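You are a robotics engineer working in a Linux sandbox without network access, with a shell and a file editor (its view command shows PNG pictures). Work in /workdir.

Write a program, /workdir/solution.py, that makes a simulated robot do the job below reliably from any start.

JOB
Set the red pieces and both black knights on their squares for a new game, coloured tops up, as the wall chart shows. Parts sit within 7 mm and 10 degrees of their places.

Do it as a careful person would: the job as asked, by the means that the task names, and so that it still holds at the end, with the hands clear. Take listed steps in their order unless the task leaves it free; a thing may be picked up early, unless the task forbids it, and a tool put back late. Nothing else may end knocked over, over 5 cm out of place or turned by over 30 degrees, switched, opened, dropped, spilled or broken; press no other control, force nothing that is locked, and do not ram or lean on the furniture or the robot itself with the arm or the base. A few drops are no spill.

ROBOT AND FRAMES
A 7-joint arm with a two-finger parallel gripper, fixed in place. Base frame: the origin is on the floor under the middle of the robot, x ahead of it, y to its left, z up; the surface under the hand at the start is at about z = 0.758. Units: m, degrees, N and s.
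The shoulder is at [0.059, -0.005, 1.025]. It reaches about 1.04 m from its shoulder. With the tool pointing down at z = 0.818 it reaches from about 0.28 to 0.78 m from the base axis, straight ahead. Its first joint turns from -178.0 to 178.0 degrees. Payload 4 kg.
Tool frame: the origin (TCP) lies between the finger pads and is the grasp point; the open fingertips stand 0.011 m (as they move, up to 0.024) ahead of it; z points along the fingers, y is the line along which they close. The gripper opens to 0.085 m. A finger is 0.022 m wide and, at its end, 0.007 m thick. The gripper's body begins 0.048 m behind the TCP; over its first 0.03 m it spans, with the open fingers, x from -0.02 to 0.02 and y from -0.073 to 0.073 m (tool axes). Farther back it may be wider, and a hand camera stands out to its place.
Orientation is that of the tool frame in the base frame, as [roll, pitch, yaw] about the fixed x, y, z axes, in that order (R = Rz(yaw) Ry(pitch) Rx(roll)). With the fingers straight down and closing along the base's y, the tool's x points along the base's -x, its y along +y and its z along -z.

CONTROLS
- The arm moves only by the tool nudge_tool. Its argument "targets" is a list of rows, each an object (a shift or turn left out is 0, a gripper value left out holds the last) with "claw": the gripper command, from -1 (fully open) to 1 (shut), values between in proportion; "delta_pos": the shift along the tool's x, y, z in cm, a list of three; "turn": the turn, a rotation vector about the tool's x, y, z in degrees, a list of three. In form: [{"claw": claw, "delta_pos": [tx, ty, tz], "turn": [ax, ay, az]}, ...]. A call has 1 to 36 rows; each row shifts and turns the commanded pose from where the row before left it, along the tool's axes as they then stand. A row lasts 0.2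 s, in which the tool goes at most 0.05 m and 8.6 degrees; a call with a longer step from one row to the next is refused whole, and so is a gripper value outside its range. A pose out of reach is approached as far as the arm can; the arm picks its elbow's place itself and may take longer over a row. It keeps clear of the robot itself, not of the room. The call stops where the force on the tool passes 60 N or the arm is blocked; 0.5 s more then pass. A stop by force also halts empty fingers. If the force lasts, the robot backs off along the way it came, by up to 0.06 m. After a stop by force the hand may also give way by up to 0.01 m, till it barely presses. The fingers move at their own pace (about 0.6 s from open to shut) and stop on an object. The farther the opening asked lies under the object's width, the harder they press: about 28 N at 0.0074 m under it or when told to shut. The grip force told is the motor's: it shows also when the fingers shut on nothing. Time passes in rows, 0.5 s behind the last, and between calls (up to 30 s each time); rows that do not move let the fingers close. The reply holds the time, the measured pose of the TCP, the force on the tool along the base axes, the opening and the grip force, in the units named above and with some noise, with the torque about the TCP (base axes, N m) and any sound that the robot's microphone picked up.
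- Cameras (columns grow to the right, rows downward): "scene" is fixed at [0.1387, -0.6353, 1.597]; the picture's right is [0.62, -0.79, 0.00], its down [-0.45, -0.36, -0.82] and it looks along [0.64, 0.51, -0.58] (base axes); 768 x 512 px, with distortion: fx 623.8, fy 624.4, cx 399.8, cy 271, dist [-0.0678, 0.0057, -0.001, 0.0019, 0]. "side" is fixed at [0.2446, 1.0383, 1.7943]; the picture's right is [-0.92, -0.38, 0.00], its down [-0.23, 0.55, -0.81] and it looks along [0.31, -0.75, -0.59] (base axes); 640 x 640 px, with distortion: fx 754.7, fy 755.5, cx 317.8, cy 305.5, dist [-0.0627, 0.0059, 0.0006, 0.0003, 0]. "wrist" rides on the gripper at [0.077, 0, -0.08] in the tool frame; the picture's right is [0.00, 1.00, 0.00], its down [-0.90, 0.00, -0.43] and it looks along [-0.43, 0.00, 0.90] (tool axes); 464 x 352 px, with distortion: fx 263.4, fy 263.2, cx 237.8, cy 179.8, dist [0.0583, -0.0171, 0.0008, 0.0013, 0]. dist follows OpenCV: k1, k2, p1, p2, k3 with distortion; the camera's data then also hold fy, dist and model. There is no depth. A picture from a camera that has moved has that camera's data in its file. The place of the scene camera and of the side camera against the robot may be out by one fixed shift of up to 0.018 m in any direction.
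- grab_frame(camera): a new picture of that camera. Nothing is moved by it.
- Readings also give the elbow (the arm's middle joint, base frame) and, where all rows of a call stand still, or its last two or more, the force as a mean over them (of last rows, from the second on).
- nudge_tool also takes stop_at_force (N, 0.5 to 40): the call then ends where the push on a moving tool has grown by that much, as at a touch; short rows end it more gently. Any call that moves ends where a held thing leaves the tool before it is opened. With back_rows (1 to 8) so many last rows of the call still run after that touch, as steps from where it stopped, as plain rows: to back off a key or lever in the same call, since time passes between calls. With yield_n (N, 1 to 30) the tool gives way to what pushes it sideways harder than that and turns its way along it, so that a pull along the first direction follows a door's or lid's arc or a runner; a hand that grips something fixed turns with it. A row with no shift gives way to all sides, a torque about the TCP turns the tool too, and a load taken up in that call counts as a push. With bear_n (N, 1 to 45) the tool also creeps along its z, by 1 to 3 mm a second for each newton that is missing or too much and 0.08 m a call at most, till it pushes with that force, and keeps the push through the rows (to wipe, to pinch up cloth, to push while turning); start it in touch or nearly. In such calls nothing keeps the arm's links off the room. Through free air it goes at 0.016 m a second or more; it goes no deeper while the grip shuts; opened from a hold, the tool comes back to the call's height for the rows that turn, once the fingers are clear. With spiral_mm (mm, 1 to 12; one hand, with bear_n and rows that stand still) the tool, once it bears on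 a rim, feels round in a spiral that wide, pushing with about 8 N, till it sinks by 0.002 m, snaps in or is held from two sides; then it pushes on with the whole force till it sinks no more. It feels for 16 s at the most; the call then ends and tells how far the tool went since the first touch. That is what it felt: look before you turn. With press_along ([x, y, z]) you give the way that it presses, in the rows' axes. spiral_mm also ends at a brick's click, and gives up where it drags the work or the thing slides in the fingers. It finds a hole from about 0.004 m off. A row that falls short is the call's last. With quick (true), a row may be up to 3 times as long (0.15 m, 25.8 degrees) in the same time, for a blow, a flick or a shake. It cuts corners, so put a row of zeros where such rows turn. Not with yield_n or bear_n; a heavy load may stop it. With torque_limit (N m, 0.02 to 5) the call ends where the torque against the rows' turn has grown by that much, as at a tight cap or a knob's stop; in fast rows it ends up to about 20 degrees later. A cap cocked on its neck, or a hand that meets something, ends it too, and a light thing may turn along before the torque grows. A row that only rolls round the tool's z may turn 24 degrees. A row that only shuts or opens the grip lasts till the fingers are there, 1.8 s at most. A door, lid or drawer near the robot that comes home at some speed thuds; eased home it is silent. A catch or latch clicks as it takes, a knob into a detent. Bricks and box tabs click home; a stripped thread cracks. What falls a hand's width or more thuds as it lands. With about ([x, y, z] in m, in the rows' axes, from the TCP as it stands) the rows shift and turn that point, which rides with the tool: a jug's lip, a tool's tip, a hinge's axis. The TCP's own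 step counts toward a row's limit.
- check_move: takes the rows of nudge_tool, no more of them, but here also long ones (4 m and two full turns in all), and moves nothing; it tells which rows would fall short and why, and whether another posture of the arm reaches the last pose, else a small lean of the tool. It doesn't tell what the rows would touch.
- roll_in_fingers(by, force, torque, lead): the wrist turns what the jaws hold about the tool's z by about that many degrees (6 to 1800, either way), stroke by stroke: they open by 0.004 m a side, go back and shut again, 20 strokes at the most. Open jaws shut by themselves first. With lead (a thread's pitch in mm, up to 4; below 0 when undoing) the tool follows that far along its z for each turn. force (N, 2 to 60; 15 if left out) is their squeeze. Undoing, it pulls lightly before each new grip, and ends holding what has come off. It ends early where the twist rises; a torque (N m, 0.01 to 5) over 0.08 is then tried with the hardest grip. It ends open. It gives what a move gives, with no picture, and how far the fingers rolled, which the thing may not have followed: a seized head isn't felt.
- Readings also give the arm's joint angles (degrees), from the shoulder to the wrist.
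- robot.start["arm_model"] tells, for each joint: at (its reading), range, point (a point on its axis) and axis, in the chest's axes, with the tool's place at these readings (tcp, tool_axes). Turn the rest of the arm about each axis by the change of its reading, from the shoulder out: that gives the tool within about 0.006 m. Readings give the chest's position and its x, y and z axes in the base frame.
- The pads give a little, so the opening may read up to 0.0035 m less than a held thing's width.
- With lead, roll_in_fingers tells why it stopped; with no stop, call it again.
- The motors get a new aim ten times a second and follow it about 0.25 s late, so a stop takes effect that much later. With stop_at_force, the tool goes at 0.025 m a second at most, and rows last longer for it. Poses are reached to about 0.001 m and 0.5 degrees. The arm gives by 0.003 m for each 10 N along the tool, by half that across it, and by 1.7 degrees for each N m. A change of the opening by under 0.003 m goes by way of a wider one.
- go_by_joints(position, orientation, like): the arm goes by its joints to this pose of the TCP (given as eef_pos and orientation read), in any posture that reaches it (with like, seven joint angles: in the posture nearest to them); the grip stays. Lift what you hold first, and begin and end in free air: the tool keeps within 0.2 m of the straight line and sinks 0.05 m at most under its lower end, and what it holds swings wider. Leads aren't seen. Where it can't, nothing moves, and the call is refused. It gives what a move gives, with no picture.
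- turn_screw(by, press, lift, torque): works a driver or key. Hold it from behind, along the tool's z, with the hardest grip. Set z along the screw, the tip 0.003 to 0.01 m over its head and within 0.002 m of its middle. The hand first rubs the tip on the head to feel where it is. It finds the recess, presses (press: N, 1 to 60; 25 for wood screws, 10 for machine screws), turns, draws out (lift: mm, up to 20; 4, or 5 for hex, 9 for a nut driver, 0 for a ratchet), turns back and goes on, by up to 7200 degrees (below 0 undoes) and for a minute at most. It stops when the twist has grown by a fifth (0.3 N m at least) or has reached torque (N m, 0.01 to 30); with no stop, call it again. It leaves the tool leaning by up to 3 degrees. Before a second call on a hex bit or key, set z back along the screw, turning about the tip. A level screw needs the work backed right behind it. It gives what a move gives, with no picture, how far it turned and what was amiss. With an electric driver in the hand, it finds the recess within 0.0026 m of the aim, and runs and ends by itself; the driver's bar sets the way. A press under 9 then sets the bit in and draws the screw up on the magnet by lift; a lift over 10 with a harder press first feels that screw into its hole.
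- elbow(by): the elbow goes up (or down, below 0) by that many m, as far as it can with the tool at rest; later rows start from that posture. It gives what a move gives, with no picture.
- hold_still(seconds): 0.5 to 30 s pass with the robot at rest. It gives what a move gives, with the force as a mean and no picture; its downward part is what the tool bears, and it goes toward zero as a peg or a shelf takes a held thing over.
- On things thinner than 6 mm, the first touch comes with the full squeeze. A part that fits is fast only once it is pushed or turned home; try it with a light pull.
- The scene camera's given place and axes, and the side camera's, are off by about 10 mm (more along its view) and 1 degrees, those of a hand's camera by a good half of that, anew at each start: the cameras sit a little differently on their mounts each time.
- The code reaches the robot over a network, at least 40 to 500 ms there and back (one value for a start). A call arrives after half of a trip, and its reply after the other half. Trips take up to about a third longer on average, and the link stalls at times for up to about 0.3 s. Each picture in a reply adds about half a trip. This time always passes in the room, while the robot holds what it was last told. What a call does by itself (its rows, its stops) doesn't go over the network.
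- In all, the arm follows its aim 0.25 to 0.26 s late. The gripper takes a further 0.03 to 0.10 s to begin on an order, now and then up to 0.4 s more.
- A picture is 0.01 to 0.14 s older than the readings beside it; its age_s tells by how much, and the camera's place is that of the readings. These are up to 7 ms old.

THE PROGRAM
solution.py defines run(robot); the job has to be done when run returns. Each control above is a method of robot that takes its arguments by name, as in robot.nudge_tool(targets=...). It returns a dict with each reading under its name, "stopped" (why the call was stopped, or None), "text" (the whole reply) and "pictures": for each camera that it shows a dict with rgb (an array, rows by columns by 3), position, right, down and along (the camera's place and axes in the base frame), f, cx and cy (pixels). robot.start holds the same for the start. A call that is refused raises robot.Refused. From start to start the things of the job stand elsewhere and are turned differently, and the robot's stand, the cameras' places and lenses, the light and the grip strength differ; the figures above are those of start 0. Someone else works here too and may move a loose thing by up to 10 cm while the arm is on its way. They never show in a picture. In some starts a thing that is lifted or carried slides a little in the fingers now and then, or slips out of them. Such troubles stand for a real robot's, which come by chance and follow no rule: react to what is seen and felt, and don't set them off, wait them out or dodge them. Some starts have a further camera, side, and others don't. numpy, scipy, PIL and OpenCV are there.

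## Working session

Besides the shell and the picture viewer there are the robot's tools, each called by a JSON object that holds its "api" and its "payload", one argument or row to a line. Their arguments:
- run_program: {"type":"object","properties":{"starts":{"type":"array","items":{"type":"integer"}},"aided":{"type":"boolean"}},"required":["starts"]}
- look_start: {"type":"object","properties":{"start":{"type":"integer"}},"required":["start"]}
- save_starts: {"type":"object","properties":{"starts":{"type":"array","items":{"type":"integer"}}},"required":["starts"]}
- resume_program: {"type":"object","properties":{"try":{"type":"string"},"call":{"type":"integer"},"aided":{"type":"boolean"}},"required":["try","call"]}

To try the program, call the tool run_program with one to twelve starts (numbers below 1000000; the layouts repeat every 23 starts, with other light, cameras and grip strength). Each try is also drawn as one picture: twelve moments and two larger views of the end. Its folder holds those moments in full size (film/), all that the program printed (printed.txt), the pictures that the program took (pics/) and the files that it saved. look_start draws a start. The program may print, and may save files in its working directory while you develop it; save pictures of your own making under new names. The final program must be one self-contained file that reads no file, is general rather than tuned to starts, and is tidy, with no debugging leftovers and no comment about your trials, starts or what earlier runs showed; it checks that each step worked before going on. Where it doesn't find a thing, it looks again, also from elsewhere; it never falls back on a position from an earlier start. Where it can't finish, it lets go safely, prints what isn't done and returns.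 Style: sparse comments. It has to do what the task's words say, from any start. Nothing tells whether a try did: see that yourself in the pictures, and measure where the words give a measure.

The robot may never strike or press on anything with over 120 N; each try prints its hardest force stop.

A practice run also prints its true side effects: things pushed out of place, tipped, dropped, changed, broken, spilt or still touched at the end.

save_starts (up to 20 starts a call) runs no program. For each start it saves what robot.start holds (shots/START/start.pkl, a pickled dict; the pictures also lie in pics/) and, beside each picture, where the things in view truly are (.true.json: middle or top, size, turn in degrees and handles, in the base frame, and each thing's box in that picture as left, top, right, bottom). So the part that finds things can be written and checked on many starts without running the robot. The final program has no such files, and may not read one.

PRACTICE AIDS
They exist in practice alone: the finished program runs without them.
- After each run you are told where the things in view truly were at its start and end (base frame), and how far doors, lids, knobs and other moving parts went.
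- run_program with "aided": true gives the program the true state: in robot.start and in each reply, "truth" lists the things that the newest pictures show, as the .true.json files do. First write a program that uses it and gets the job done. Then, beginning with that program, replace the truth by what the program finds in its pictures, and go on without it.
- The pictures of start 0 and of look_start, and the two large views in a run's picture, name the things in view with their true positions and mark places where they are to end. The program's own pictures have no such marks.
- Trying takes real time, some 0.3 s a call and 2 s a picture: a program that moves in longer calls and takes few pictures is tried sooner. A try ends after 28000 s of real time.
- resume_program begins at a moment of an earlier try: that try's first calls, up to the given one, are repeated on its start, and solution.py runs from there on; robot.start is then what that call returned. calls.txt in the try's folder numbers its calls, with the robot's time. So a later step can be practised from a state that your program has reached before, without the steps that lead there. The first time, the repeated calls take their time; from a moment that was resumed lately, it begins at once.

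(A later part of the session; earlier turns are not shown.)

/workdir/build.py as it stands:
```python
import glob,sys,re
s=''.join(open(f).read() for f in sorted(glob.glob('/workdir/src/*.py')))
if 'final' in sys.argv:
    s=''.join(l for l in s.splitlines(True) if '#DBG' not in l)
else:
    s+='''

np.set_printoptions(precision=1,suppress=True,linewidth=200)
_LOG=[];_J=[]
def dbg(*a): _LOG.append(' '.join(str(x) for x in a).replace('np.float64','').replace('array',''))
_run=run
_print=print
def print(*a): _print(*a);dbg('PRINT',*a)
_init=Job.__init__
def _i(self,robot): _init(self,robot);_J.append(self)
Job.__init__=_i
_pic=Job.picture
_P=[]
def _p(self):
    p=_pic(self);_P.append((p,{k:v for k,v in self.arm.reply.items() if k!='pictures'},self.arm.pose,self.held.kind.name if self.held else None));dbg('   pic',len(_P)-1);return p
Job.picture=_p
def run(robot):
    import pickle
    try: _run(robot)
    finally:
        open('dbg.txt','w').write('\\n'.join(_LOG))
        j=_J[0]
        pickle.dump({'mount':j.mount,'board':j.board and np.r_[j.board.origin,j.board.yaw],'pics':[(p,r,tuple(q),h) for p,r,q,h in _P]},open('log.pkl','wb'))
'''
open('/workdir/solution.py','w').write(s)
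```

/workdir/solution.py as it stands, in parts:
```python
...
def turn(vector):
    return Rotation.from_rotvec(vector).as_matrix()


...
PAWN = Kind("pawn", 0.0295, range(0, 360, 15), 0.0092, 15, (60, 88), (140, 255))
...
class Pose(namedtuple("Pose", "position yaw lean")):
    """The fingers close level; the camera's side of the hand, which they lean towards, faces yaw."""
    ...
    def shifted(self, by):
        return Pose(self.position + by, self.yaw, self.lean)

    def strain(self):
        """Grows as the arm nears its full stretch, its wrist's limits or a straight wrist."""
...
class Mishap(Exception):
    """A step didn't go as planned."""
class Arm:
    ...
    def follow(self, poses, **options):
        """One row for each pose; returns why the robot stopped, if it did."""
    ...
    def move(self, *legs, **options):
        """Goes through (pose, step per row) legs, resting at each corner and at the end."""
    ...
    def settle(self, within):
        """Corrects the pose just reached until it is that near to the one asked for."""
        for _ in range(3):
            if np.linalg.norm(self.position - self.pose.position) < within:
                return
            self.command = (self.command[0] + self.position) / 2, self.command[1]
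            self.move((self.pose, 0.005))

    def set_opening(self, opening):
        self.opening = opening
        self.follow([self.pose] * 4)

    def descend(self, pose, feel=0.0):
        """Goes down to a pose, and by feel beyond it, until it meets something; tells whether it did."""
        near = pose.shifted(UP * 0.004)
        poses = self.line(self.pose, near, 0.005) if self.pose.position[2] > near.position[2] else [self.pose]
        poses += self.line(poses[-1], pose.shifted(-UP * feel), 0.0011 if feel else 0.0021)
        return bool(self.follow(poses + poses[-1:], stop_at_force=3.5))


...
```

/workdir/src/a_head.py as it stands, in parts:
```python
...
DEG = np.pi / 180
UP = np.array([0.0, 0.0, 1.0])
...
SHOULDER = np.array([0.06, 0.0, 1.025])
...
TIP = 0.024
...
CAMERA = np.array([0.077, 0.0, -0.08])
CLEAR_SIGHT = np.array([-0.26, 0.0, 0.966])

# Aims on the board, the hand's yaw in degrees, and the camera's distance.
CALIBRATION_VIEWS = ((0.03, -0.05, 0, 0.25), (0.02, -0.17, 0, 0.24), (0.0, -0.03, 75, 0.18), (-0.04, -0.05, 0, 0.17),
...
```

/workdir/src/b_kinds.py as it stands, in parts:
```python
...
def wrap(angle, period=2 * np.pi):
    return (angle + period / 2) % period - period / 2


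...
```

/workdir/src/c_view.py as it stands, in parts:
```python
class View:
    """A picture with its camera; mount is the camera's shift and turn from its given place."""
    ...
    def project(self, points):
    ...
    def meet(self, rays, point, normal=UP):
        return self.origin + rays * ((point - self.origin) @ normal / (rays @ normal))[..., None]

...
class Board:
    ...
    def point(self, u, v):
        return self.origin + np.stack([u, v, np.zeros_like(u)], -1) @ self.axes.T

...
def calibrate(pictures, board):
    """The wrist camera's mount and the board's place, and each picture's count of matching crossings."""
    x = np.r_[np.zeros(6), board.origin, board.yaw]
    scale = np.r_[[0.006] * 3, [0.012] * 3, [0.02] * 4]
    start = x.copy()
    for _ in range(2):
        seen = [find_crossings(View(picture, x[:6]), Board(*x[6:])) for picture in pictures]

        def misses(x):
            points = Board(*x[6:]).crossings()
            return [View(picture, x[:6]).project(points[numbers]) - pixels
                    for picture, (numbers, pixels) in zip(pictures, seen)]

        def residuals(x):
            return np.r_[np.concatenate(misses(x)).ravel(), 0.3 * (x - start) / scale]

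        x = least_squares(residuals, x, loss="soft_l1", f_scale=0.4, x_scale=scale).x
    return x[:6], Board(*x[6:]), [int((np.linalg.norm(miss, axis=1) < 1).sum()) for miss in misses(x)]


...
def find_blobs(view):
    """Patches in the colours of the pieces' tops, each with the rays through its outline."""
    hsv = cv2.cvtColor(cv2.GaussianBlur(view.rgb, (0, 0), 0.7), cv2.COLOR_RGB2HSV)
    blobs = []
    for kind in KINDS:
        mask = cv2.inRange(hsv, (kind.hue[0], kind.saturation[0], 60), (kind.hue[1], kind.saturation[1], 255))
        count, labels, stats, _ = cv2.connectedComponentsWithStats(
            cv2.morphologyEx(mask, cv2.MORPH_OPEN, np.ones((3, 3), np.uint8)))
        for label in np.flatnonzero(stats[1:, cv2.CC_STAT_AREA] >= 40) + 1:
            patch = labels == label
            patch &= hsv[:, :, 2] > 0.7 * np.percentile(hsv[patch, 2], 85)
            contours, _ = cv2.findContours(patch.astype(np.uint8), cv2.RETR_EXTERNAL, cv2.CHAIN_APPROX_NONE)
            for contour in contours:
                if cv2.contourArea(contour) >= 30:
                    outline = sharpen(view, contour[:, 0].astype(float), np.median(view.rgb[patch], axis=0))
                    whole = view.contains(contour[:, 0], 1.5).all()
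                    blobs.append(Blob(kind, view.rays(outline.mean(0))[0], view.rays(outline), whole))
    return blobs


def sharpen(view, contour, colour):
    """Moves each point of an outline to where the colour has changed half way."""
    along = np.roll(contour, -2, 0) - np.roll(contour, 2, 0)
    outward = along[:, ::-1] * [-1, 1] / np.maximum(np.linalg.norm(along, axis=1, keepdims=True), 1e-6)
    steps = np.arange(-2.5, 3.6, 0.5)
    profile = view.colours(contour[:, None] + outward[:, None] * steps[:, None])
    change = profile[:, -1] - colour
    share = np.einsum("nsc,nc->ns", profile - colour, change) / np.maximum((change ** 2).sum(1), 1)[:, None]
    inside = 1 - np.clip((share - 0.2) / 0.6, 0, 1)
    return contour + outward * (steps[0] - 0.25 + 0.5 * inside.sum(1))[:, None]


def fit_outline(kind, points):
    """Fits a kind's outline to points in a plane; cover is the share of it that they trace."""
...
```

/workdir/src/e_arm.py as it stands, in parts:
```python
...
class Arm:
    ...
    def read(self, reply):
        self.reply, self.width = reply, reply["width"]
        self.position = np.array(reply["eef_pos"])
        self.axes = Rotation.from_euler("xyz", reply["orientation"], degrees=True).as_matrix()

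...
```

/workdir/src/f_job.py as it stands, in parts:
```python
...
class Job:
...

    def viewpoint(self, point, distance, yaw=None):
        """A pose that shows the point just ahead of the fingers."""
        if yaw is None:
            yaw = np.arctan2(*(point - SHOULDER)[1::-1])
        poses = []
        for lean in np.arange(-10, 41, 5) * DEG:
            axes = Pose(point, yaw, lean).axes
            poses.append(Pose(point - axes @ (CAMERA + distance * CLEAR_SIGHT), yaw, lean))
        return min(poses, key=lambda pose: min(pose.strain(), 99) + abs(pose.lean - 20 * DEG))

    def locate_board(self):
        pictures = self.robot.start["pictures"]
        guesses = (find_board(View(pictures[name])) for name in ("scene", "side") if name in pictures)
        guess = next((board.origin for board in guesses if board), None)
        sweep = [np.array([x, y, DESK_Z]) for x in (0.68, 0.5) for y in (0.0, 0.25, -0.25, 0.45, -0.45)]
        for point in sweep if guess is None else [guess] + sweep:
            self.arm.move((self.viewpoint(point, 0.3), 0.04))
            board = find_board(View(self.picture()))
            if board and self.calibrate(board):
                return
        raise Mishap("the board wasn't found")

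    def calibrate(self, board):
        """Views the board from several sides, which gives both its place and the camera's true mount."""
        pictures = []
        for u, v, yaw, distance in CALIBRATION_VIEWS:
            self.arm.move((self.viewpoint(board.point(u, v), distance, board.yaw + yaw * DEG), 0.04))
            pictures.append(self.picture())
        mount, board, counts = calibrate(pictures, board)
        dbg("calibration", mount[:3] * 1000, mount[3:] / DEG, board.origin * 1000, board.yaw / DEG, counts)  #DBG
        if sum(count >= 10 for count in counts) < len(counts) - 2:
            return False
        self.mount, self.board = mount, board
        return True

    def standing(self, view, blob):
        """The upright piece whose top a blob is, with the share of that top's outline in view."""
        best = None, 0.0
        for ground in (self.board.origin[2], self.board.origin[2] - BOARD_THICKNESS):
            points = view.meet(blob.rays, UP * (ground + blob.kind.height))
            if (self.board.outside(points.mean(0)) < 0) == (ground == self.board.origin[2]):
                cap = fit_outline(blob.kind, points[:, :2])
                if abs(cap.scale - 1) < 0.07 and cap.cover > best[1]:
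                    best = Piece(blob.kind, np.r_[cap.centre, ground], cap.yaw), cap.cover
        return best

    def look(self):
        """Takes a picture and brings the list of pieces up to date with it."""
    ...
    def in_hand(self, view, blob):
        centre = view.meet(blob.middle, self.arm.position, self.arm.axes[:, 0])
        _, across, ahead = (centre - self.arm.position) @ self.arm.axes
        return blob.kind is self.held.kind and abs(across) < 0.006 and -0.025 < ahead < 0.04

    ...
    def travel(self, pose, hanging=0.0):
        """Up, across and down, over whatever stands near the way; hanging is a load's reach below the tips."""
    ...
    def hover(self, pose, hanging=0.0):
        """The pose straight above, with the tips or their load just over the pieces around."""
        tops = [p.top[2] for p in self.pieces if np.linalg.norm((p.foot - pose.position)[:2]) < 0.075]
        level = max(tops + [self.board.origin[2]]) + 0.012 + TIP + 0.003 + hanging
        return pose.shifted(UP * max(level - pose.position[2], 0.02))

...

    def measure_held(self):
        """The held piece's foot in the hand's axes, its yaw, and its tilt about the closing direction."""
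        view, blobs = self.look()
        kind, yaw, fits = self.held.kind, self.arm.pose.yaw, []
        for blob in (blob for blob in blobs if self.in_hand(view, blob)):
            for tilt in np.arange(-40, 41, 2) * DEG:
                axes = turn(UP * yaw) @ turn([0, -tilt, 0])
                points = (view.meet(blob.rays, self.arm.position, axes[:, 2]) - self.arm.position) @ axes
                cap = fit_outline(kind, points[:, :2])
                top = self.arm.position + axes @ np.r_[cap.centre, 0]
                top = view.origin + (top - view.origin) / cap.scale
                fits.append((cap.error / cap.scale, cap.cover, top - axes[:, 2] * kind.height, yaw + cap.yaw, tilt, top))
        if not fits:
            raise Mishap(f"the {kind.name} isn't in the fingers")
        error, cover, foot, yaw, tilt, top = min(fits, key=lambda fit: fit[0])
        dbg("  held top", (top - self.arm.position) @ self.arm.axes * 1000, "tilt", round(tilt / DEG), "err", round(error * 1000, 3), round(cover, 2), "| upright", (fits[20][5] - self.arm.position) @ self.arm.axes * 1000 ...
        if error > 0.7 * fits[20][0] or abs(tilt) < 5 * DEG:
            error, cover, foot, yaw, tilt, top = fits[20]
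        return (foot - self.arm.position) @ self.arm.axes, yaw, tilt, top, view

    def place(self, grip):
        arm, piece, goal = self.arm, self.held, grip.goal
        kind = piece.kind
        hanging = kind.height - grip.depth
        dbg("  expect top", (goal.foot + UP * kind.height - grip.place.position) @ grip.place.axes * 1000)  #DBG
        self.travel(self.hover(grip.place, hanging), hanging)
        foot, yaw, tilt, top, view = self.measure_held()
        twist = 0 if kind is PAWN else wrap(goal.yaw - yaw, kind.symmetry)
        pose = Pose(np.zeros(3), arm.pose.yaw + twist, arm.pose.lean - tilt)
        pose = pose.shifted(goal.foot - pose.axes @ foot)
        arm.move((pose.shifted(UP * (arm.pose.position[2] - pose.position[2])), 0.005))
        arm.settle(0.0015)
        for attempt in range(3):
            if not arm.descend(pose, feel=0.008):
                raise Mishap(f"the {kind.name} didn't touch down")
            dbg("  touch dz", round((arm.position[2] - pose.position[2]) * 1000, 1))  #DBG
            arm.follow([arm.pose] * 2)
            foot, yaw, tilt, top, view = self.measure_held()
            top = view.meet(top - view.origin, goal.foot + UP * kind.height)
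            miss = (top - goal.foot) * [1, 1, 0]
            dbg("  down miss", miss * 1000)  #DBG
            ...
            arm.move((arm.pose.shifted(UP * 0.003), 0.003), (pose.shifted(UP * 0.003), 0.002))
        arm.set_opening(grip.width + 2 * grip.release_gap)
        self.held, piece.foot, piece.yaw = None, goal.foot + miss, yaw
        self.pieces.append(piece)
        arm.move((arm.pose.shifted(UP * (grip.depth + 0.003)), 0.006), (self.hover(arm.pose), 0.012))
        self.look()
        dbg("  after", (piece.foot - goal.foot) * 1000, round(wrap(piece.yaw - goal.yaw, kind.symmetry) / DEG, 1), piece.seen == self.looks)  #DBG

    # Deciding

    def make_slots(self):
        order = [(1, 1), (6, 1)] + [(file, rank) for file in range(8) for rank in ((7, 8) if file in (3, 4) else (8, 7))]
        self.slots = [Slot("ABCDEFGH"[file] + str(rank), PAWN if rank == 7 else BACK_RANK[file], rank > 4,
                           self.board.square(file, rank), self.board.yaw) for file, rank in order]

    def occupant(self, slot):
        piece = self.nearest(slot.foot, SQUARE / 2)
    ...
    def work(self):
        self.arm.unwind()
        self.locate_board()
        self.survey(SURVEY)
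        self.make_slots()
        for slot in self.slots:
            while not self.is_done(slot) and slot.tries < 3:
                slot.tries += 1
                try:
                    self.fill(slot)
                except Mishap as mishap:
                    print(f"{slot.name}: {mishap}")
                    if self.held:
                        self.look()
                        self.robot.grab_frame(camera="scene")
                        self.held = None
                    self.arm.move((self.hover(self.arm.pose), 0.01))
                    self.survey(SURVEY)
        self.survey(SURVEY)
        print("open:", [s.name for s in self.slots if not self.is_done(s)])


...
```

View /workdir/v/a.png

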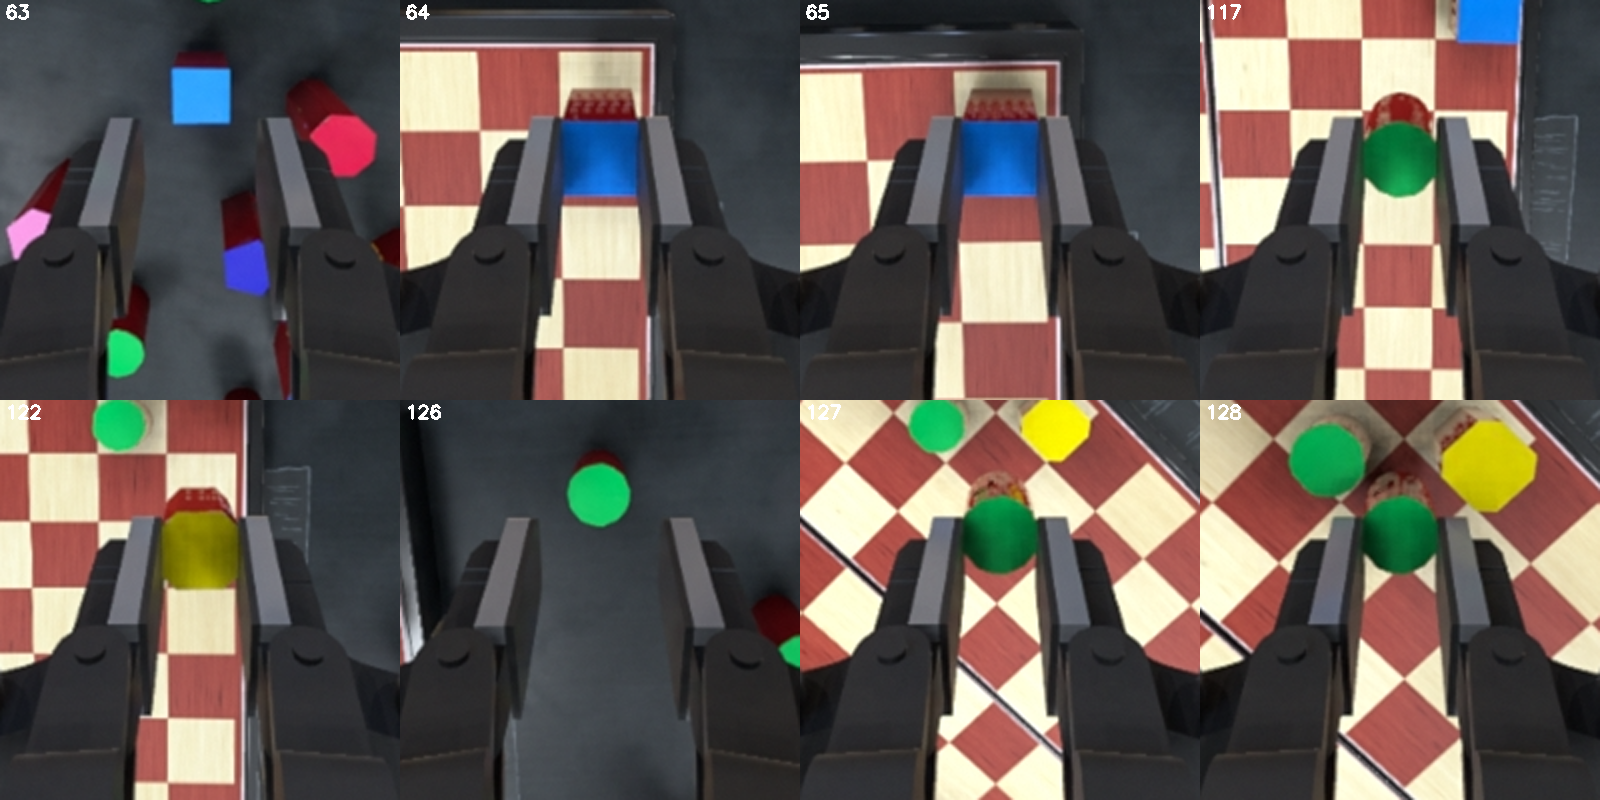

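```bash
cd /workdir && python3 - <<'E'
s=open('src/c_view.py').read()
s=s.replace('''(kind.hue[0], kind.saturation[0], 60)''','''(kind.hue[0], kind.saturation[0], 40)''')
s=s.replace('''            patch = labels == label
            patch &= hsv[:, :, 2] > 0.7 * np.percentile(hsv[patch, 2], 85)
''','''            # The top's rim is darker than the top just beside it.
            brightness = hsv[:, :, 2] * (labels == label)
            patch = brightness > 0.7 * cv2.dilate(brightness, np.ones((7, 7), np.uint8))
''')
s=s.replace('''outline = sharpen(view, contour[:, 0].astype(float), np.median(view.rgb[patch], axis=0))''','''outline = sharpen(view, contour[:, 0].astype(float))''')
s=s.replace('def sharpen(view, contour, colour):','def sharpen(view, contour):')
s=s.replace('''    change = profile[:, -1] - colour
    share = np.einsum("nsc,nc->ns", profile - colour, change)''','''    change = profile[:, -1] - profile[:, 0]
    share = np.einsum("nsc,nc->ns", profile - profile[:, :1], change)''')
open('src/c_view.py','w').write(s)
E
cat > t3.py <<'E'
import pickle,glob,time,collections,sys
exec(''.join(open(f).read() for f in sorted(glob.glob('src/[abc]_*.py'))))
np.set_printoptions(precision=2,suppress=True,linewidth=170)
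L=pickle.load(open('runs/007_start0/log.pkl','rb'))
m=np.r_[np.array([0.44,3.69,-0.41])/1000,np.array([0.03,-0.59,-0.09])*DEG]
ims=[]
for k,(p,r,q,h) in enumerate(L['pics']):
    if not h: continue
    v=View(p,m);R=Rotation.from_euler('xyz',r['orientation'],degrees=True).as_matrix();P=np.array(r['eef_pos'])
    im=cv2.resize(v.rgb[170:270,190:290,::-1],None,fx=4,fy=4,interpolation=cv2.INTER_CUBIC)
    for b in find_blobs(v):
        c=(v.meet(b.middle,P,R[:,0])-P)@R
        if b.kind.name==h and abs(c[1])<.006:
            z=0.777+b.kind.height
            if P[2]-z>0.02: z=P[2]-0.005
            pts=v.meet(b.rays,UP*z);cap=fit_outline(b.kind,pts[:,:2])
            top=np.r_[cap.centre,z];t2=v.origin+(top-v.origin)/cap.scale
            print(k,h,round(cap.scale,3),round(cap.cover,2),round(cap.error*1000,2),(top-P)@R*1000,(t2-P)@R*1000,round(wrap(cap.yaw-q[1],b.kind.symmetry)/DEG,1))
            for x in v.project(pts): cv2.circle(im,tuple(((x-[190,170]+.5)*4).astype(int)),1,(255,255,255),-1)
    ims.append(im)
cv2.imwrite('v/a.png',np.vstack([np.hstack(ims[:4]),np.hstack(ims[5:9])]))
st=collections.defaultdict(list)
for k in list(range(8,16))+list(range(60,260,3)):
    if k>=len(L['pics']): break
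    v=View(L['pics'][k][0],m)
    for b in find_blobs(v):
        pts=v.meet(b.rays,UP*(0.758+b.kind.height))
        if abs(pts.mean(0)-[.7,.2,0])[:2].max()<.125: pts=v.meet(b.rays,UP*(0.777+b.kind.height))
        cap=fit_outline(b.kind,pts[:,:2])
        if b.whole and cap.cover>.85: st[b.kind.name].append((cap.scale,cap.error*1000))
for k in st: print(k,len(st[k]),np.round(np.percentile(st[k],[2,50,98],axis=0).T,3).tolist())
E
python3 t3.py
```

```text
64 rook 0.822 0.97 0.18 [8.81 0.23 7.54] [-5.16  0.08 26.7 ] -1.0
65 rook 0.823 0.98 0.16 [8.96 0.35 7.58] [-4.92  0.19 26.61] -0.6
117 pawn 0.854 1.0 0.14 [8.99 0.54 7.59] [-2.08  0.43 22.72] -0.1
118 pawn 0.857 1.0 0.13 [8.6  0.65 7.54] [-2.27  0.54 22.38] 0.2
122 bishop 0.876 0.98 0.14 [10.19  0.42  8.96] [ 1.24  0.33 21.65] 1.4
123 bishop 0.875 1.0 0.11 [9.79 0.38 8.82] [ 0.74  0.3  21.64] 0.8
127 pawn 0.863 0.86 0.26 [13.88 -0.02  8.81] [ 4.4  -0.11 23.06] 1.3
128 pawn 0.864 0.84 0.24 [14.08  0.19  9.01] [ 4.61  0.11 23.24] 2.4
161 queen 0.861 0.88 0.28 [11.12  0.78  8.22] [ 1.12  0.73 22.58] -29.4
162 queen 0.872 0.83 0.31 [10.85  0.37  8.08] [ 1.7   0.31 21.2 ] -29.1
163 queen 0.867 0.83 0.3 [11.09  0.17  8.15] [ 1.55  0.09 21.85] -29.5
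pawn 343 [[0.996, 1.024, 1.037], [0.075, 0.132, 0.268]]
rook 82 [[1.006, 1.025, 1.04], [0.064, 0.109, 0.175]]
knight 110 [[1.007, 1.021, 1.033], [0.067, 0.113, 0.209]]
bishop 109 [[1.02, 1.039, 1.058], [0.079, 0.104, 0.244]]
queen 52 [[1.019, 1.025, 1.032], [0.072, 0.111, 0.2]]
king 49 [[1.012, 1.024, 1.032], [0.074, 0.111, 0.141]]
```

View /workdir/v/a.png

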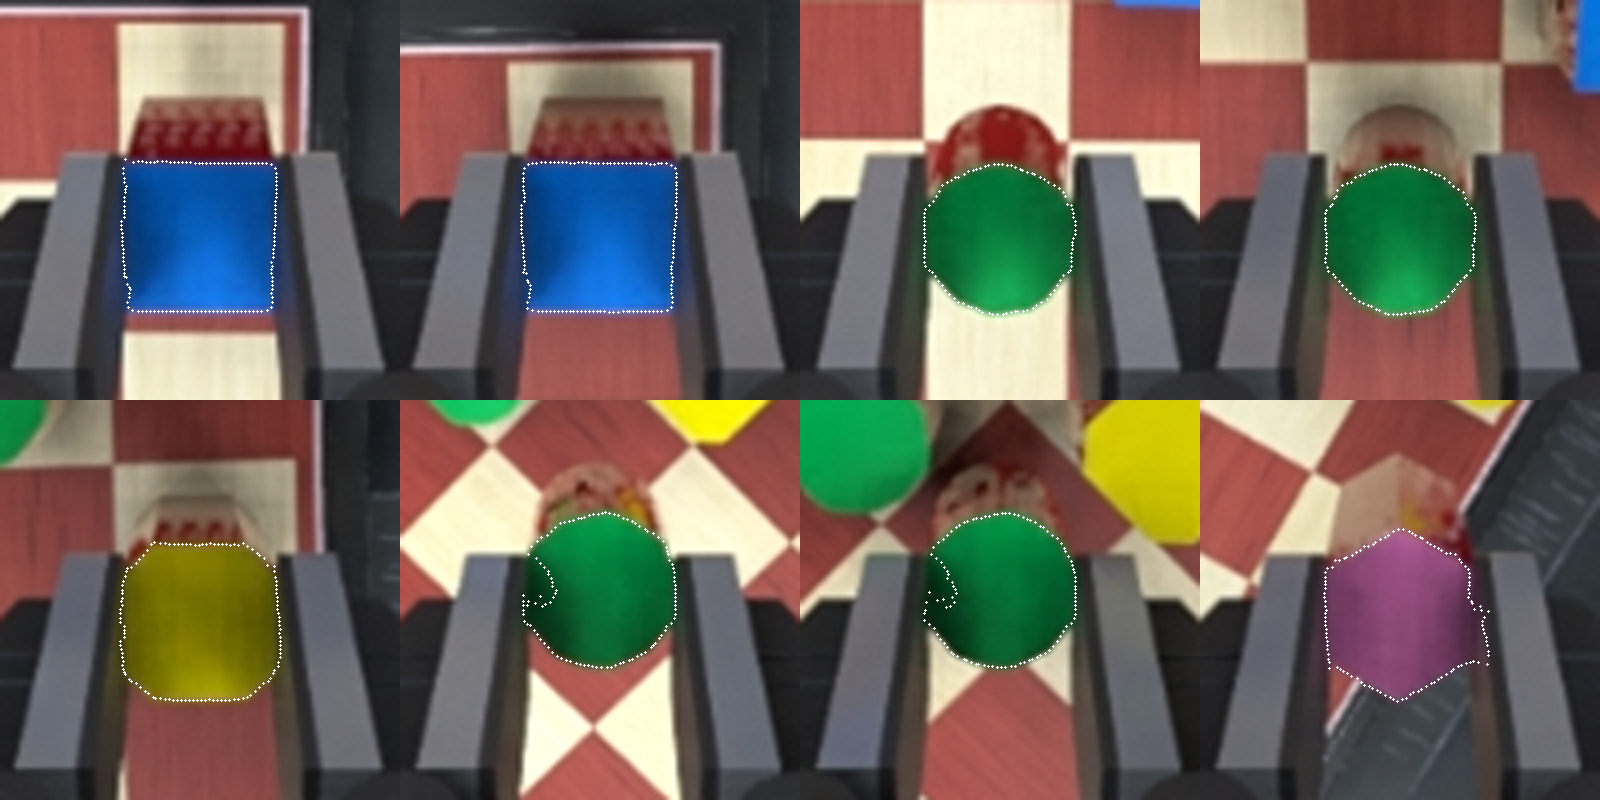

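```bash
cd /workdir && python3 - <<'E'
s=open('src/a_head.py').read()
i=s.index('# Aims on the board')
s=s[:i]+'''# Aims on the board, with the hand's yaw and lean in degrees; unlike leans tell the camera's depth from the board's.
CALIBRATION_VIEWS = ((0.03, -0.05, 0, 20), (0.02, -0.1, 0, 45), (0.0, -0.05, 70, 45), (0.0, -0.05, 70, 0),
                     (-0.04, -0.05, 0, 0), (0.0, -0.06, -70, 5), (0.0, -0.06, -70, 45), (0.0, -0.15, 0, 20))
BOARD_SURVEY = ((0.08, 0.04), (-0.07, 0.04), (-0.07, -0.06), (0.08, -0.06))
SURVEY = ((0.07, 0.22), (-0.09, 0.22), (-0.07, 0.0), (0.08, 0.0), (0.08, -0.27), (-0.1, -0.27))
'''
open('src/a_head.py','w').write(s)

s=open('src/c_view.py').read()
s=s.replace("[0.02] * 4]","0.02, 0.02, 0.005, 0.02]")
open('src/c_view.py','w').write(s)

s=open('src/f_job.py').read()
i,j=s.index('    def viewpoint'),s.index('    def locate_board')
s=s[:i]+'''    def viewpoint(self, point, distance, yaw=None, lean=20 * DEG):
        """A pose that shows the point just ahead of the fingers, with their tips well above it."""
        if yaw is None:
            yaw = np.arctan2(*(point - SHOULDER)[1::-1])
        poses = []
        for tried in np.arange(-15, 56, 5) * DEG:
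            axes = Pose(point, yaw, tried).axes
            sight, tips = axes @ CLEAR_SIGHT, axes @ ([0, 0, TIP] - CAMERA)
            away = max(distance, (tips[2] - 0.075) / sight[2])
            poses.append(Pose(point - axes @ CAMERA - away * sight, yaw, tried))
        return min(poses, key=lambda pose: min(pose.strain(), 99) + 3 * abs(pose.lean - lean))

'''+s[j:]
s=s.replace('''        for u, v, yaw, distance in CALIBRATION_VIEWS:
            self.arm.move((self.viewpoint(board.point(u, v), distance, board.yaw + yaw * DEG), 0.04))''','''        for u, v, yaw, lean in CALIBRATION_VIEWS:
            self.arm.move((self.viewpoint(board.point(u, v), 0.2, board.yaw + yaw * DEG, lean * DEG), 0.04))''')
s=s.replace("abs(cap.scale - 1) < 0.07","abs(cap.scale - 1.02) < 0.06")

i,j=s.index('    def measure_held'),s.index('    # Deciding')
s=s[:i]+'''    def measure_held(self):
        """The camera's place, the held piece's top as its size in the picture places it, its yaw and tilt."""
        view, blobs = self.look()
        kind, yaw, fits = self.held.kind, self.arm.pose.yaw, []
        blob = max((blob for blob in blobs if self.in_hand(view, blob)), key=lambda b: len(b.rays), default=None)
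        if blob is None:
            raise Mishap(f"the {kind.name} isn't in the fingers")
        for tilt in np.arange(-40, 41, 2) * DEG:
            axes = turn(UP * yaw) @ turn([0, -tilt, 0])
            points = (view.meet(blob.rays, self.arm.position, axes[:, 2]) - self.arm.position) @ axes
            cap = fit_outline(kind, points[:, :2])
            top = self.arm.position + axes @ np.r_[cap.centre, 0]
            top = view.origin + (top - view.origin) / cap.scale
            fits.append((cap.error / cap.scale, cap.cover, top, yaw + cap.yaw, tilt))
        error, cover, top, yaw, tilt = min(fits[8:33], key=lambda fit: fit[0])
        dbg("  held top", (top - self.arm.position) @ self.arm.axes * 1000, "tilt", round(tilt / DEG), "err", round(error * 1000, 3), round(cover, 2), "| upright", (fits[20][2] - self.arm.position) @ self.arm.axes * 1000, round(fits[20][0] * 1000, 3), "yaw", round(wrap(fits[20][3] - self.arm.pose.yaw, kind.symmetry) / DEG, 1))  #DBG
        if error > 0.6 * fits[20][0] or abs(tilt) < 7 * DEG:
            error, cover, top, yaw, tilt = fits[20]
        return view, top, yaw, tilt

    def place(self, grip):
        arm, piece, goal = self.arm, self.held, grip.goal
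        kind = piece.kind
        hanging = kind.height - grip.depth
        view, top, yaw, tilt = self.measure_held()
        true = view.meet(top - view.origin, piece.top)
        gain = np.linalg.norm(true - view.origin) / np.linalg.norm(top - view.origin)
        before = (true - arm.position) @ arm.axes
        dbg("  expect top", (goal.foot + UP * kind.height - grip.place.position) @ grip.place.axes * 1000, "is", before * 1000, round(gain, 3))  #DBG
        self.travel(self.hover(grip.place, hanging), hanging)
        view, top, yaw, tilt = self.measure_held()
        top = (view.origin + (top - view.origin) * gain - arm.position) @ arm.axes
        dbg("  slide", (top - before) * 1000)  #DBG
        if np.linalg.norm(top - before) < 0.002:
            top = before
        twist = 0 if kind is PAWN else wrap(goal.yaw - yaw, kind.symmetry)
        pose = Pose(np.zeros(3), arm.pose.yaw + twist, arm.pose.lean - tilt)
        pose = pose.shifted(goal.foot + UP * kind.height - pose.axes @ top)
        arm.move((pose.shifted(UP * (arm.pose.position[2] - pose.position[2])), 0.005))
        arm.settle(0.0015)
        for attempt in range(3):
            if not arm.descend(pose, feel=0.008):
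                raise Mishap(f"the {kind.name} didn't touch down")
            dbg("  touch dz", round((arm.position[2] - pose.position[2]) * 1000, 1))  #DBG
            arm.follow([arm.pose] * 2)
            view, top, yaw, tilt = self.measure_held()
            top = view.meet(top - view.origin, goal.foot + UP * kind.height)
            miss = (top - goal.foot) * [1, 1, 0]
            dbg("  down miss", miss * 1000)  #DBG
            if np.linalg.norm(miss) < 0.002 or attempt == 2:
                break
            pose = arm.pose.shifted(-miss)
            arm.move((arm.pose.shifted(UP * 0.003), 0.003), (pose.shifted(UP * 0.003), 0.002))
        arm.set_opening(grip.width + 2 * grip.release_gap)
        self.held, piece.foot, piece.yaw = None, goal.foot + miss, yaw
        self.pieces.append(piece)
        arm.move((arm.pose.shifted(UP * (grip.depth + 0.003)), 0.006), (self.hover(arm.pose), 0.012))
        self.look()
        dbg("  after", (piece.foot - goal.foot) * 1000, round(wrap(piece.yaw - goal.yaw, kind.symmetry) / DEG, 1), piece.seen == self.looks)  #DBG

'''+s[j:]
s=s.replace("slot.tries < 3","slot.tries < 2")
open('src/f_job.py','w').write(s)
E
python3 build.py && python3 - <<'E'
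exec(open('/workdir/solution.py').read())
for y in (0.15,0.3):
  b=Board(.7,y,.777,0)
  for u,v,yaw,lean in CALIBRATION_VIEWS:
    p=Job.viewpoint(None,b.point(u,v),0.2,yaw*DEG,lean*DEG);print(p.position*1000,yaw,lean,round(p.lean/DEG),round(p.strain(),2))
E
```

```text
[667.8 100.  874.8] 0 20 20 0.01
[605.2  50.  869. ] 0 45 45 0.01
[660.7  -7.8 869. ] 70 45 45 0.78
[691.4  76.5 890.2] 70 0 0 0.36
[635.  100.  890.2] 0 0 0 0.01
[688.1 122.7 887.6] -70 5 5 0.64
[660.7 197.8 869. ] -70 45 45 1.06
[637.8   0.  874.8] 0 20 20 0.0
[667.8 250.  874.8] 0 20 20 0.06
[605.2 200.  869. ] 0 45 45 0.09
[660.7 142.2 869. ] 70 45 45 0.54
[691.4 226.5 890.2] 70 0 0 0.23
[635.  250.  890.2] 0 0 0 0.05
[688.1 272.7 887.6] -70 5 5 1.24
[681.7 290.2 879.9] -70 45 15 1.67
[637.8 150.  874.8] 0 20 20 0.03
```

{"api": "run_program", "payload": {
  "starts": [0,1,3]
}}

```text
start 0: the program crashed; ended at 27 s after 14 calls; force stops 0; side effects: none; picture: runs/008_start0/film.png
truly, at the start (base frame, m): chess pawn middle [0.775, -0.13, 0.773], turned -83.0 degrees; chess pawn middle [0.584, 0.022, 0.773], turned -74.0 degrees; chess pawn middle [0.797, 0.014, 0.773], turned 114.0 degrees; chess pawn middle [0.55, -0.018, 0.773], turned 120.0 degrees; chess pawn middle [0.553, -0.094, 0.773], turned 131.0 degrees; chess pawn middle [0.739, -0.047, 0.773], turned -30.0 degrees; chess pawn middle [0.804, -0.035, 0.773], turned 175.0 degrees; chess pawn middle [0.593, -0.037, 0.773], turned -58.0 degrees; chess rook middle [0.698, -0.051, 0.775], turned -170.0 degrees; chess knight middle [0.643, -0.077, 0.778], turned -22.0 degrees; chess bishop middle [0.637, -0.143, 0.778], turned 134.0 degrees; chess queen middle [0.644, -0.006, 0.781], turned -160.0 degrees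; chess king middle [0.694, -0.096, 0.783], turned -36.0 degrees; chess bishop middle [0.829, -0.135, 0.778], turned -123.0 degrees; chess knight middle [0.558, -0.153, 0.778], turned -135.0 degrees; chess rook middle [0.594, -0.111, 0.775], turned -93.0 degrees
truly, at the end (base frame, m): chess pawn middle [0.775, -0.13, 0.773], turned -83.0 degrees; chess pawn middle [0.584, 0.022, 0.773], turned -74.0 degrees; chess pawn middle [0.797, 0.014, 0.773], turned 114.0 degrees; chess pawn middle [0.55, -0.018, 0.773], turned 120.0 degrees; chess pawn middle [0.553, -0.094, 0.773], turned 131.0 degrees; chess pawn middle [0.739, -0.047, 0.773], turned -30.0 degrees; chess pawn middle [0.804, -0.035, 0.773], turned 175.0 degrees; chess pawn middle [0.593, -0.037, 0.773], turned -58.0 degrees; chess rook middle [0.698, -0.051, 0.775], turned -170.0 degrees; chess knight middle [0.643, -0.077, 0.778], turned -22.0 degrees; chess bishop middle [0.637, -0.143, 0.778], turned 134.0 degrees; chess queen middle [0.644, -0.006, 0.781], turned -160.0 degrees; chess king middle [0.694, -0.096, 0.783], turned -36.0 degrees; chess bishop middle [0.829, -0.135, 0.778], turned -123.0 degrees; chess knight middle [0.558, -0.153, 0.778], turned -135.0 degrees; chess rook middle [0.594, -0.111, 0.775], turned -93.0 degrees
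Traceback (most recent call last):
  File "solution.py", line 848, in run
    try: _run(robot)
         ~~~~^^^^^^^
  File "solution.py", line 829, in run
    Job(robot).work()
    ~~~~~~~~~~~~~~~^^
  File "solution.py", line 808, in work
    self.locate_board()
    ~~~~~~~~~~~~~~~~~^^
  File "solution.py", line 572, in locate_board
    if board and self.calibrate(board):
                 ~~~~~~~~~~~~~~^^^^^^^
  File "solution.py", line 580, in calibrate
    self.arm.move((self.viewpoint(board.point(u, v), 0.2, board.yaw + yaw * DEG, lean * DEG), 0.04))
    ~~~~~~~~~~~~~^^^^^^^^^^^^^^^^^^^^^^^^^^^^^^^^^^^^^^^^^^^^^^^^^^^^^^^^^^^^^^^^^^^^^^^^^^^^^^^^^^^
  File "solution.py", line 507, in move
    raise Mishap(stop)
<run_path>.Mishap: the arm fell short

start 1: the program crashed; ended at 28 s after 14 calls; force stops 0; side effects: none; picture: runs/008_start1/film.png
truly, at the start (base frame, m): chess pawn middle [0.75, 0.024, 0.773], turned -59.0 degrees; chess pawn middle [0.536, -0.006, 0.773], turned -3.0 degrees; chess pawn middle [0.554, -0.057, 0.773], turned 100.0 degrees; chess pawn middle [0.606, -0.021, 0.773], turned -80.0 degrees; chess pawn middle [0.707, 0.028, 0.773], turned 78.0 degrees; chess pawn middle [0.655, 0.02, 0.773], turned -26.0 degrees; chess pawn middle [0.821, -0.01, 0.773], turned -108.0 degrees; chess pawn middle [0.675, 0.069, 0.773], turned -99.0 degrees; chess rook middle [0.834, 0.064, 0.775], turned -16.0 degrees; chess knight middle [0.521, 0.031, 0.778], turned 0.0 degrees; chess bishop middle [0.74, -0.077, 0.778], turned 115.0 degrees; chess queen middle [0.825, -0.079, 0.781], turned 11.0 degrees; chess king middle [0.594, -0.112, 0.783], turned -58.0 degrees; chess bishop middle [0.619, -0.06, 0.778], turned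 39.0 degrees; chess knight middle [0.545, -0.117, 0.778], turned -53.0 degrees; chess rook middle [0.733, -0.118, 0.775], turned -121.0 degrees
truly, at the end (base frame, m): chess pawn middle [0.75, 0.024, 0.773], turned -59.0 degrees; chess pawn middle [0.536, -0.006, 0.773], turned -3.0 degrees; chess pawn middle [0.554, -0.057, 0.773], turned 100.0 degrees; chess pawn middle [0.606, -0.021, 0.773], turned -80.0 degrees; chess pawn middle [0.707, 0.028, 0.773], turned 78.0 degrees; chess pawn middle [0.655, 0.02, 0.773], turned -26.0 degrees; chess pawn middle [0.821, -0.01, 0.773], turned -108.0 degrees; chess pawn middle [0.675, 0.069, 0.773], turned -99.0 degrees; chess rook middle [0.834, 0.064, 0.775], turned -16.0 degrees; chess knight middle [0.521, 0.031, 0.778], turned 0.0 degrees; chess bishop middle [0.74, -0.077, 0.778], turned 115.0 degrees; chess queen middle [0.825, -0.079, 0.781], turned 11.0 degrees; chess king middle [0.594, -0.112, 0.783], turned -58.0 degrees; chess bishop middle [0.619, -0.06, 0.778], turned 39.0 degrees; chess knight middle [0.545, -0.117, 0.778], turned -53.0 degrees; chess rook middle [0.733, -0.118, 0.775], turned -121.0 degrees
Traceback (most recent call last):
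  File "solution.py", line 848, in run
    try: _run(robot)
         ~~~~^^^^^^^
  File "solution.py", line 829, in run
    Job(robot).work()
    ~~~~~~~~~~~~~~~^^
  File "solution.py", line 808, in work
    self.locate_board()
    ~~~~~~~~~~~~~~~~~^^
  File "solution.py", line 572, in locate_board
    if board and self.calibrate(board):
                 ~~~~~~~~~~~~~~^^^^^^^
  File "solution.py", line 580, in calibrate
    self.arm.move((self.viewpoint(board.point(u, v), 0.2, board.yaw + yaw * DEG, lean * DEG), 0.04))
    ~~~~~~~~~~~~~^^^^^^^^^^^^^^^^^^^^^^^^^^^^^^^^^^^^^^^^^^^^^^^^^^^^^^^^^^^^^^^^^^^^^^^^^^^^^^^^^^^
  File "solution.py", line 507, in move
    raise Mishap(stop)
<run_path>.Mishap: the arm fell short

start 3: the program ran to its end; ended at 646 s after 406 calls; force stops 0; side effects: none; picture: runs/008_start3/film.png
truly, at the start (base frame, m): chess pawn middle [0.522, -0.026, 0.773], turned -101.0 degrees; chess pawn middle [0.674, -0.07, 0.773], turned 47.0 degrees; chess pawn middle [0.631, -0.111, 0.773], turned 106.0 degrees; chess pawn middle [0.74, -0.215, 0.773], turned -50.0 degrees; chess pawn middle [0.583, -0.052, 0.773], turned 49.0 degrees; chess pawn middle [0.795, -0.127, 0.773], turned -79.0 degrees; chess pawn middle [0.622, -0.029, 0.773], turned 160.0 degrees; chess pawn middle [0.716, -0.03, 0.773], turned -138.0 degrees; chess rook middle [0.832, -0.071, 0.775], turned 42.0 degrees; chess knight middle [0.573, -0.184, 0.778], turned 139.0 degrees; chess bishop middle [0.624, -0.194, 0.778], turned -93.0 degrees; chess queen middle [0.67, -0.144, 0.781], turned -76.0 degrees; chess king middle [0.54, -0.078, 0.783], turned -43.0 degrees; chess bishop middle [0.737, -0.086, 0.778], turned 80.0 degrees; chess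 knight middle [0.522, -0.19, 0.778], turned -73.0 degrees; chess rook middle [0.804, -0.206, 0.775], turned 34.0 degrees
truly, at the end (base frame, m): chess pawn middle [0.602, 0.079, 0.793], turned -131.0 degrees; chess pawn middle [0.713, 0.077, 0.793], turned 54.0 degrees; chess pawn middle [0.686, 0.078, 0.793], turned 110.0 degrees; chess pawn middle [0.77, 0.075, 0.793], turned -74.0 degrees; chess pawn middle [0.63, 0.078, 0.793], turned 6.0 degrees; chess pawn middle [0.798, 0.078, 0.793], turned -129.0 degrees; chess pawn middle [0.658, 0.077, 0.793], turned 114.0 degrees; chess pawn middle [0.742, 0.078, 0.793], turned 173.0 degrees; chess rook middle [0.798, 0.049, 0.795], turned 91.0 degrees; chess knight middle [0.77, 0.048, 0.798], turned -162.0 degrees; chess bishop middle [0.659, 0.05, 0.798], turned -88.0 degrees; chess queen middle [0.713, 0.05, 0.801], turned -31.0 degrees; chess king middle [0.686, 0.05, 0.803], turned -44.0 degrees; chess bishop middle [0.742, 0.05, 0.798], turned 89.0 degrees; chess knight middle [0.631, 0.051, 0.798], turned -17.0 degrees; chess rook middle [0.602, 0.051, 0.795], turned 89.0 degrees
open: []
```

```bash
cd /workdir && cut -c1-200 runs/008_start0/dbg.txt; echo; tail -2 runs/008_start1/dbg.txt | cut -c1-200; echo; grep -v "   rows\|^   pic" runs/008_start3/dbg.txt | cut -c1-150 | grep -v "^survey" | head -90
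```

```text
   rows 8 miss [ 1.6  0.3 -0.7] [ 0.2 -0.3  0.3] w 0.0853 j [13.7, 31.0, -5.4, 81.8, 3.6, 47.7, -2.8]  
   pic 0
   rows 5 miss [-0.5  1.8  2.6] [-0.  -0.1 -0. ] w 0.0853 j [18.9, 39.5, 4.1, 85.6, 4.9, 35.9, -19.6]  
   pic 1
   rows 6 miss [-1.4 -1.2 -1.4] [ 0.3 -0.1  0.1] w 0.0853 j [36.4, 34.5, 27.8, 126.8, 6.2, -21.8, -25.7]  
   pic 2
   rows 12 miss [ 0.4 -0.5 -2. ] [ 0.2  0.2 -0. ] w 0.0853 j [-14.2, 49.8, 6.1, 82.3, 121.4, -63.6, -56.4]  
   pic 3
   rows 9 miss [-0.6 -1.2 -0.6] [-0.3 -0.   0.2] w 0.0853 j [22.7, 55.3, 31.5, 51.3, 154.1, -78.7, -108.4]  
   pic 4
   rows 12 miss [-0.1  0.1 -1.1] [ 0.   0.1 -0.1] w 0.0853 j [37.1, 53.0, 51.1, 67.0, 140.4, -76.8, -169.7]  
   pic 5
   rows 13 miss [-39.3 -16.7   1.4] [  2.6  -3.4 -51.3] w 0.0853 j [43.4, 78.7, 106.0, 64.3, 93.8, -107.9, -175.5]  ['row 4 (row 4: joint 7 at its end (1 is at the shoulder); short by 0.005 m and 6.0 

   pic 5
   rows 13 miss [-43.9 -20.    2. ] [  2.9  -3.7 -58.1] w 0.0849 j [46.6, 79.8, 108.2, 61.3, 90.4, -109.9, -175.3]  ['row 3 (row 3: joint 7 at its end (1 is at the shoulder); short by 0.005 m and 6.0 

calibration [-2.  -2.6  1.2] [ 0.5 -0.1 -0.2] [700.  149.5 777.1] -0.23566532052772315 [10, 20, 21, 21, 15, 21, 21, 18]
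== B1 49.7
  plan [697.9 350.3 758.1] score 5.8 depth 0.012 lean 20 yaw 50>-18 gaps 0.005 0.002 goal [0. 2. 0.] 0
  hover shift [-0.2 -0.1  0. ] 0.5 True
  gripped 0.0197 of 0.0197 34.8
  held top [ 5.5  0.7 15.3] tilt -12 err 0.202 0.94 | upright [ 7.4  0.6 12.6] 0.248 yaw 17.9
  expect top [ 8.4  1.  12.7] is [ 7.3  0.7 12.7] 1.001
  held top [ 7.4  1.3 12.4] tilt -2 err 0.143 0.99 | upright [ 7.9  1.3 11.8] 0.147 yaw 17.2
  slide [ 0.5  0.6 -0.9]
  touch dz 0.0
  held top [ 6.9  1.  14. ] tilt -8 err 0.173 0.97 | upright [ 8.4  1.  11.9] 0.191 yaw 17.5
  down miss [-0.3  0.2  0. ]
  after [0.1 0.3 0. ] 0.7 True
== G1 78.3
  plan [527.8 383.3 758.1] score 4.2 depth 0.008 lean 5 yaw 12>18 gaps 0.005 0.003 goal [0. 0. 0.] 0
  hover shift [0.1 0.4 0. ] 0.6 True
  gripped 0.0193 of 0.0197 35.0
  held top [-1.7 -0.7 19.6] tilt -6 err 0.118 1.0 | upright [ 1.2 -0.8 16.1] 0.195 yaw -17.8
  expect top [ 0.7 -1.  16. ] is [ 0.8 -0.8 16.5] 1.005
  held top [-2.  -0.5 20.4] tilt -8 err 0.101 1.0 | upright [ 1.7 -0.6 15.8] 0.24 yaw -17.3
  slide [-3.2  0.2  4.4]
  touch dz -3.1
  held top [-2.7 -1.  20.6] tilt 0 err 0.257 0.89 | upright [-2.7 -1.  20.6] 0.257 yaw -17.7
  down miss [1.5 2.5 0. ]
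  touch dz 0.1
  held top [-2.7 -1.1 20.8] tilt 0 err 0.21 0.89 | upright [-2.7 -1.1 20.8] 0.21 yaw -17.4
  down miss [-0.1 -1.4  0. ]
  after [7.7 1.1 0. ] -0.8 True
== G1 112.3
  plan [638.6 250.7 777.1] score 4.5 depth 0.008 lean 5 yaw -20>-18 gaps 0.005 0.003 goal [0. 0. 0.] 0
  hover shift [-0.4  0.5  0. ] -0.4 True
  gripped 0.0193 of 0.0197 34.8
  held top [-1.   0.9 18.3] tilt -6 err 0.148 1.0 | upright [ 1.7  0.8 15. ] 0.229 yaw 17.5
  expect top [ 0.7  1.  16. ] is [ 0.7  0.9 16.2] 1.013
  held top [-1.   1.  18.4] tilt -6 err 0.124 1.0 | upright [ 1.7  0.9 15.1] 0.196 yaw 18.1
  slide [0.  0.1 0.1]
  touch dz 0.0
  held top [-0.9  1.1 18. ] tilt -6 err 0.154 1.0 | upright [ 1.7  1.  14.8] 0.239 yaw 18.1
  down miss [-0.4  0.1  0. ]
  after [-0.3  0.2  0. ] 0.8 True
== A8 137.8
  plan [831.2 -71.2 758.1] score 0.9 depth 0.02 lean 25 yaw -48>-0 gaps 0.005 0.003 goal [0. 0. 0.] 0
  hover shift [0.5 0.2 0. ] -0.3 True
  gripped 0.0185 of 0.019 31.9
  held top [5.4 0.1 9.4] tilt -6 err 0.295 0.79 | upright [6.4 0.  8.2] 0.316 yaw -1.1
  expect top [8.5 0.  5.9] is [ 8.1 -0.   6.2] 0.977
  held top [ 4.2  0.1 10.1] tilt -10 err 0.219 1.0 | upright [6.  0.1 7.8] 0.261 yaw -0.9
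  slide [-0.4  0.1 -0.4]
  touch dz 1.1
  held top [ 3.7  0.  10.7] tilt -10 err 0.211 1.0 | upright [ 5.6 -0.   8.3] 0.259 yaw -0.5
  down miss [-0.2  0.   0. ]
  after [-0.3 -0.4  0. ] 0.1 True
== A7 162.2
  plan [ 794.6 -127.5  758.1] score 2.5 depth 0.02 lean 20 yaw -11>-60 gaps 0.005 0.003 goal [0. 0. 0.] 0
  hover shift [ 0.2 -0.3  0. ] 0.5 True
  gripped 0.0189 of 0.0184 35.2
  held top [11.   0.3  4.6] tilt -2 err 0.165 0.98 | upright [11.5  0.3  4. ] 0.167 yaw -7.5
  expect top [11.1 -0.   5.2] is [11.1  0.3  4.4] 1.006
  held top [10.9 -0.   5.3] tilt -2 err 0.207 0.95 | upright [11.3 -0.1  4.8] 0.208 yaw -5.8
  slide [-0.2 -0.3  0.8]
  touch dz 0.6
  held top [10.8  0.2  5.4] tilt -2 err 0.2 0.95 | upright [11.2  0.2  4.8] 0.203 yaw -3.2
  down miss [0.1 0.3 0. ]
  after [0.1 0.3 0. ] 0.3 True
== B8 187.1
  plan [ 573.1 -183.4  758.1] score 0.8 depth 0.02 lean 10 yaw -41>18 gaps 0.005 0.003 goal [0. 0. 0.] 0
  hover shift [0.3 0.5 0. ] -0.1 True
  gripped 0.0196 of 0.0197 43.9
  held top [ 2.6 -0.6  7.4] tilt -2 err 0.325 0.79 | upright [ 3.5 -0.7  6.3] 0.334 yaw -19.6
  expect top [ 5.5 -1.   4.3] is [ 5.1 -0.7  4.6] 0.979
  held top [ 2.8 -0.4  6.1] tilt -2 err 0.085 1.0 | upright [ 3.6 -0.4  5.2] 0.111 yaw -18.6
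  slide [ 0.1  0.3 -1.1]
  touch dz 0.6
  held top [ 2.7 -0.5  6.5] tilt -2 err 0.095 1.0 | upright [ 3.5 -0.5  5.6] 0.127 yaw -17.8
  down miss [-0.9 -1.   0. ]
  after [-1.  -0.5  0. ] 0.9 True
== B7 214.5
  plan [ 739.9 -214.9  758.1] score 2.5 depth 0.02 lean 10 yaw -22>-45 gaps 0.005 0.0025 goal [0. 0. 0.] 0
  hover shift [ 0. -0.  0.] 7.4 True
  gripped 0.0184 of 0.0184 30.6
  held top [6.5 0.2 6.6] tilt -6 err 0.205 1.0 | upright [8.9 0.1 3.8] 0.241 yaw 6.1
  expect top [9.6 0.  4.3] is [8.2 0.1 4.5] 1.009
  held top [7.2 0.4 6.1] tilt -4 err 0.263 0.89 | upright [8.9 0.4 4.1] 0.283 yaw -4.9
  slide [0.  0.3 0.3]
  touch dz 0.1
  held top [7.8 0.1 5.3] tilt -2 err 0.296 0.87 | upright [8.8 0.  4.2] 0.303 yaw -1.2
  down miss [-0.  -1.8  0. ]
  after [ 0.2 -2.5  0. ] 6.9 True
== C8 241.2
  plan [736.6 -86.1 758.1] score 0.1 depth 0.02 lean 10 yaw -10>-0 gaps 0.005 0.003 goal [0. 0. 0.] 0
```

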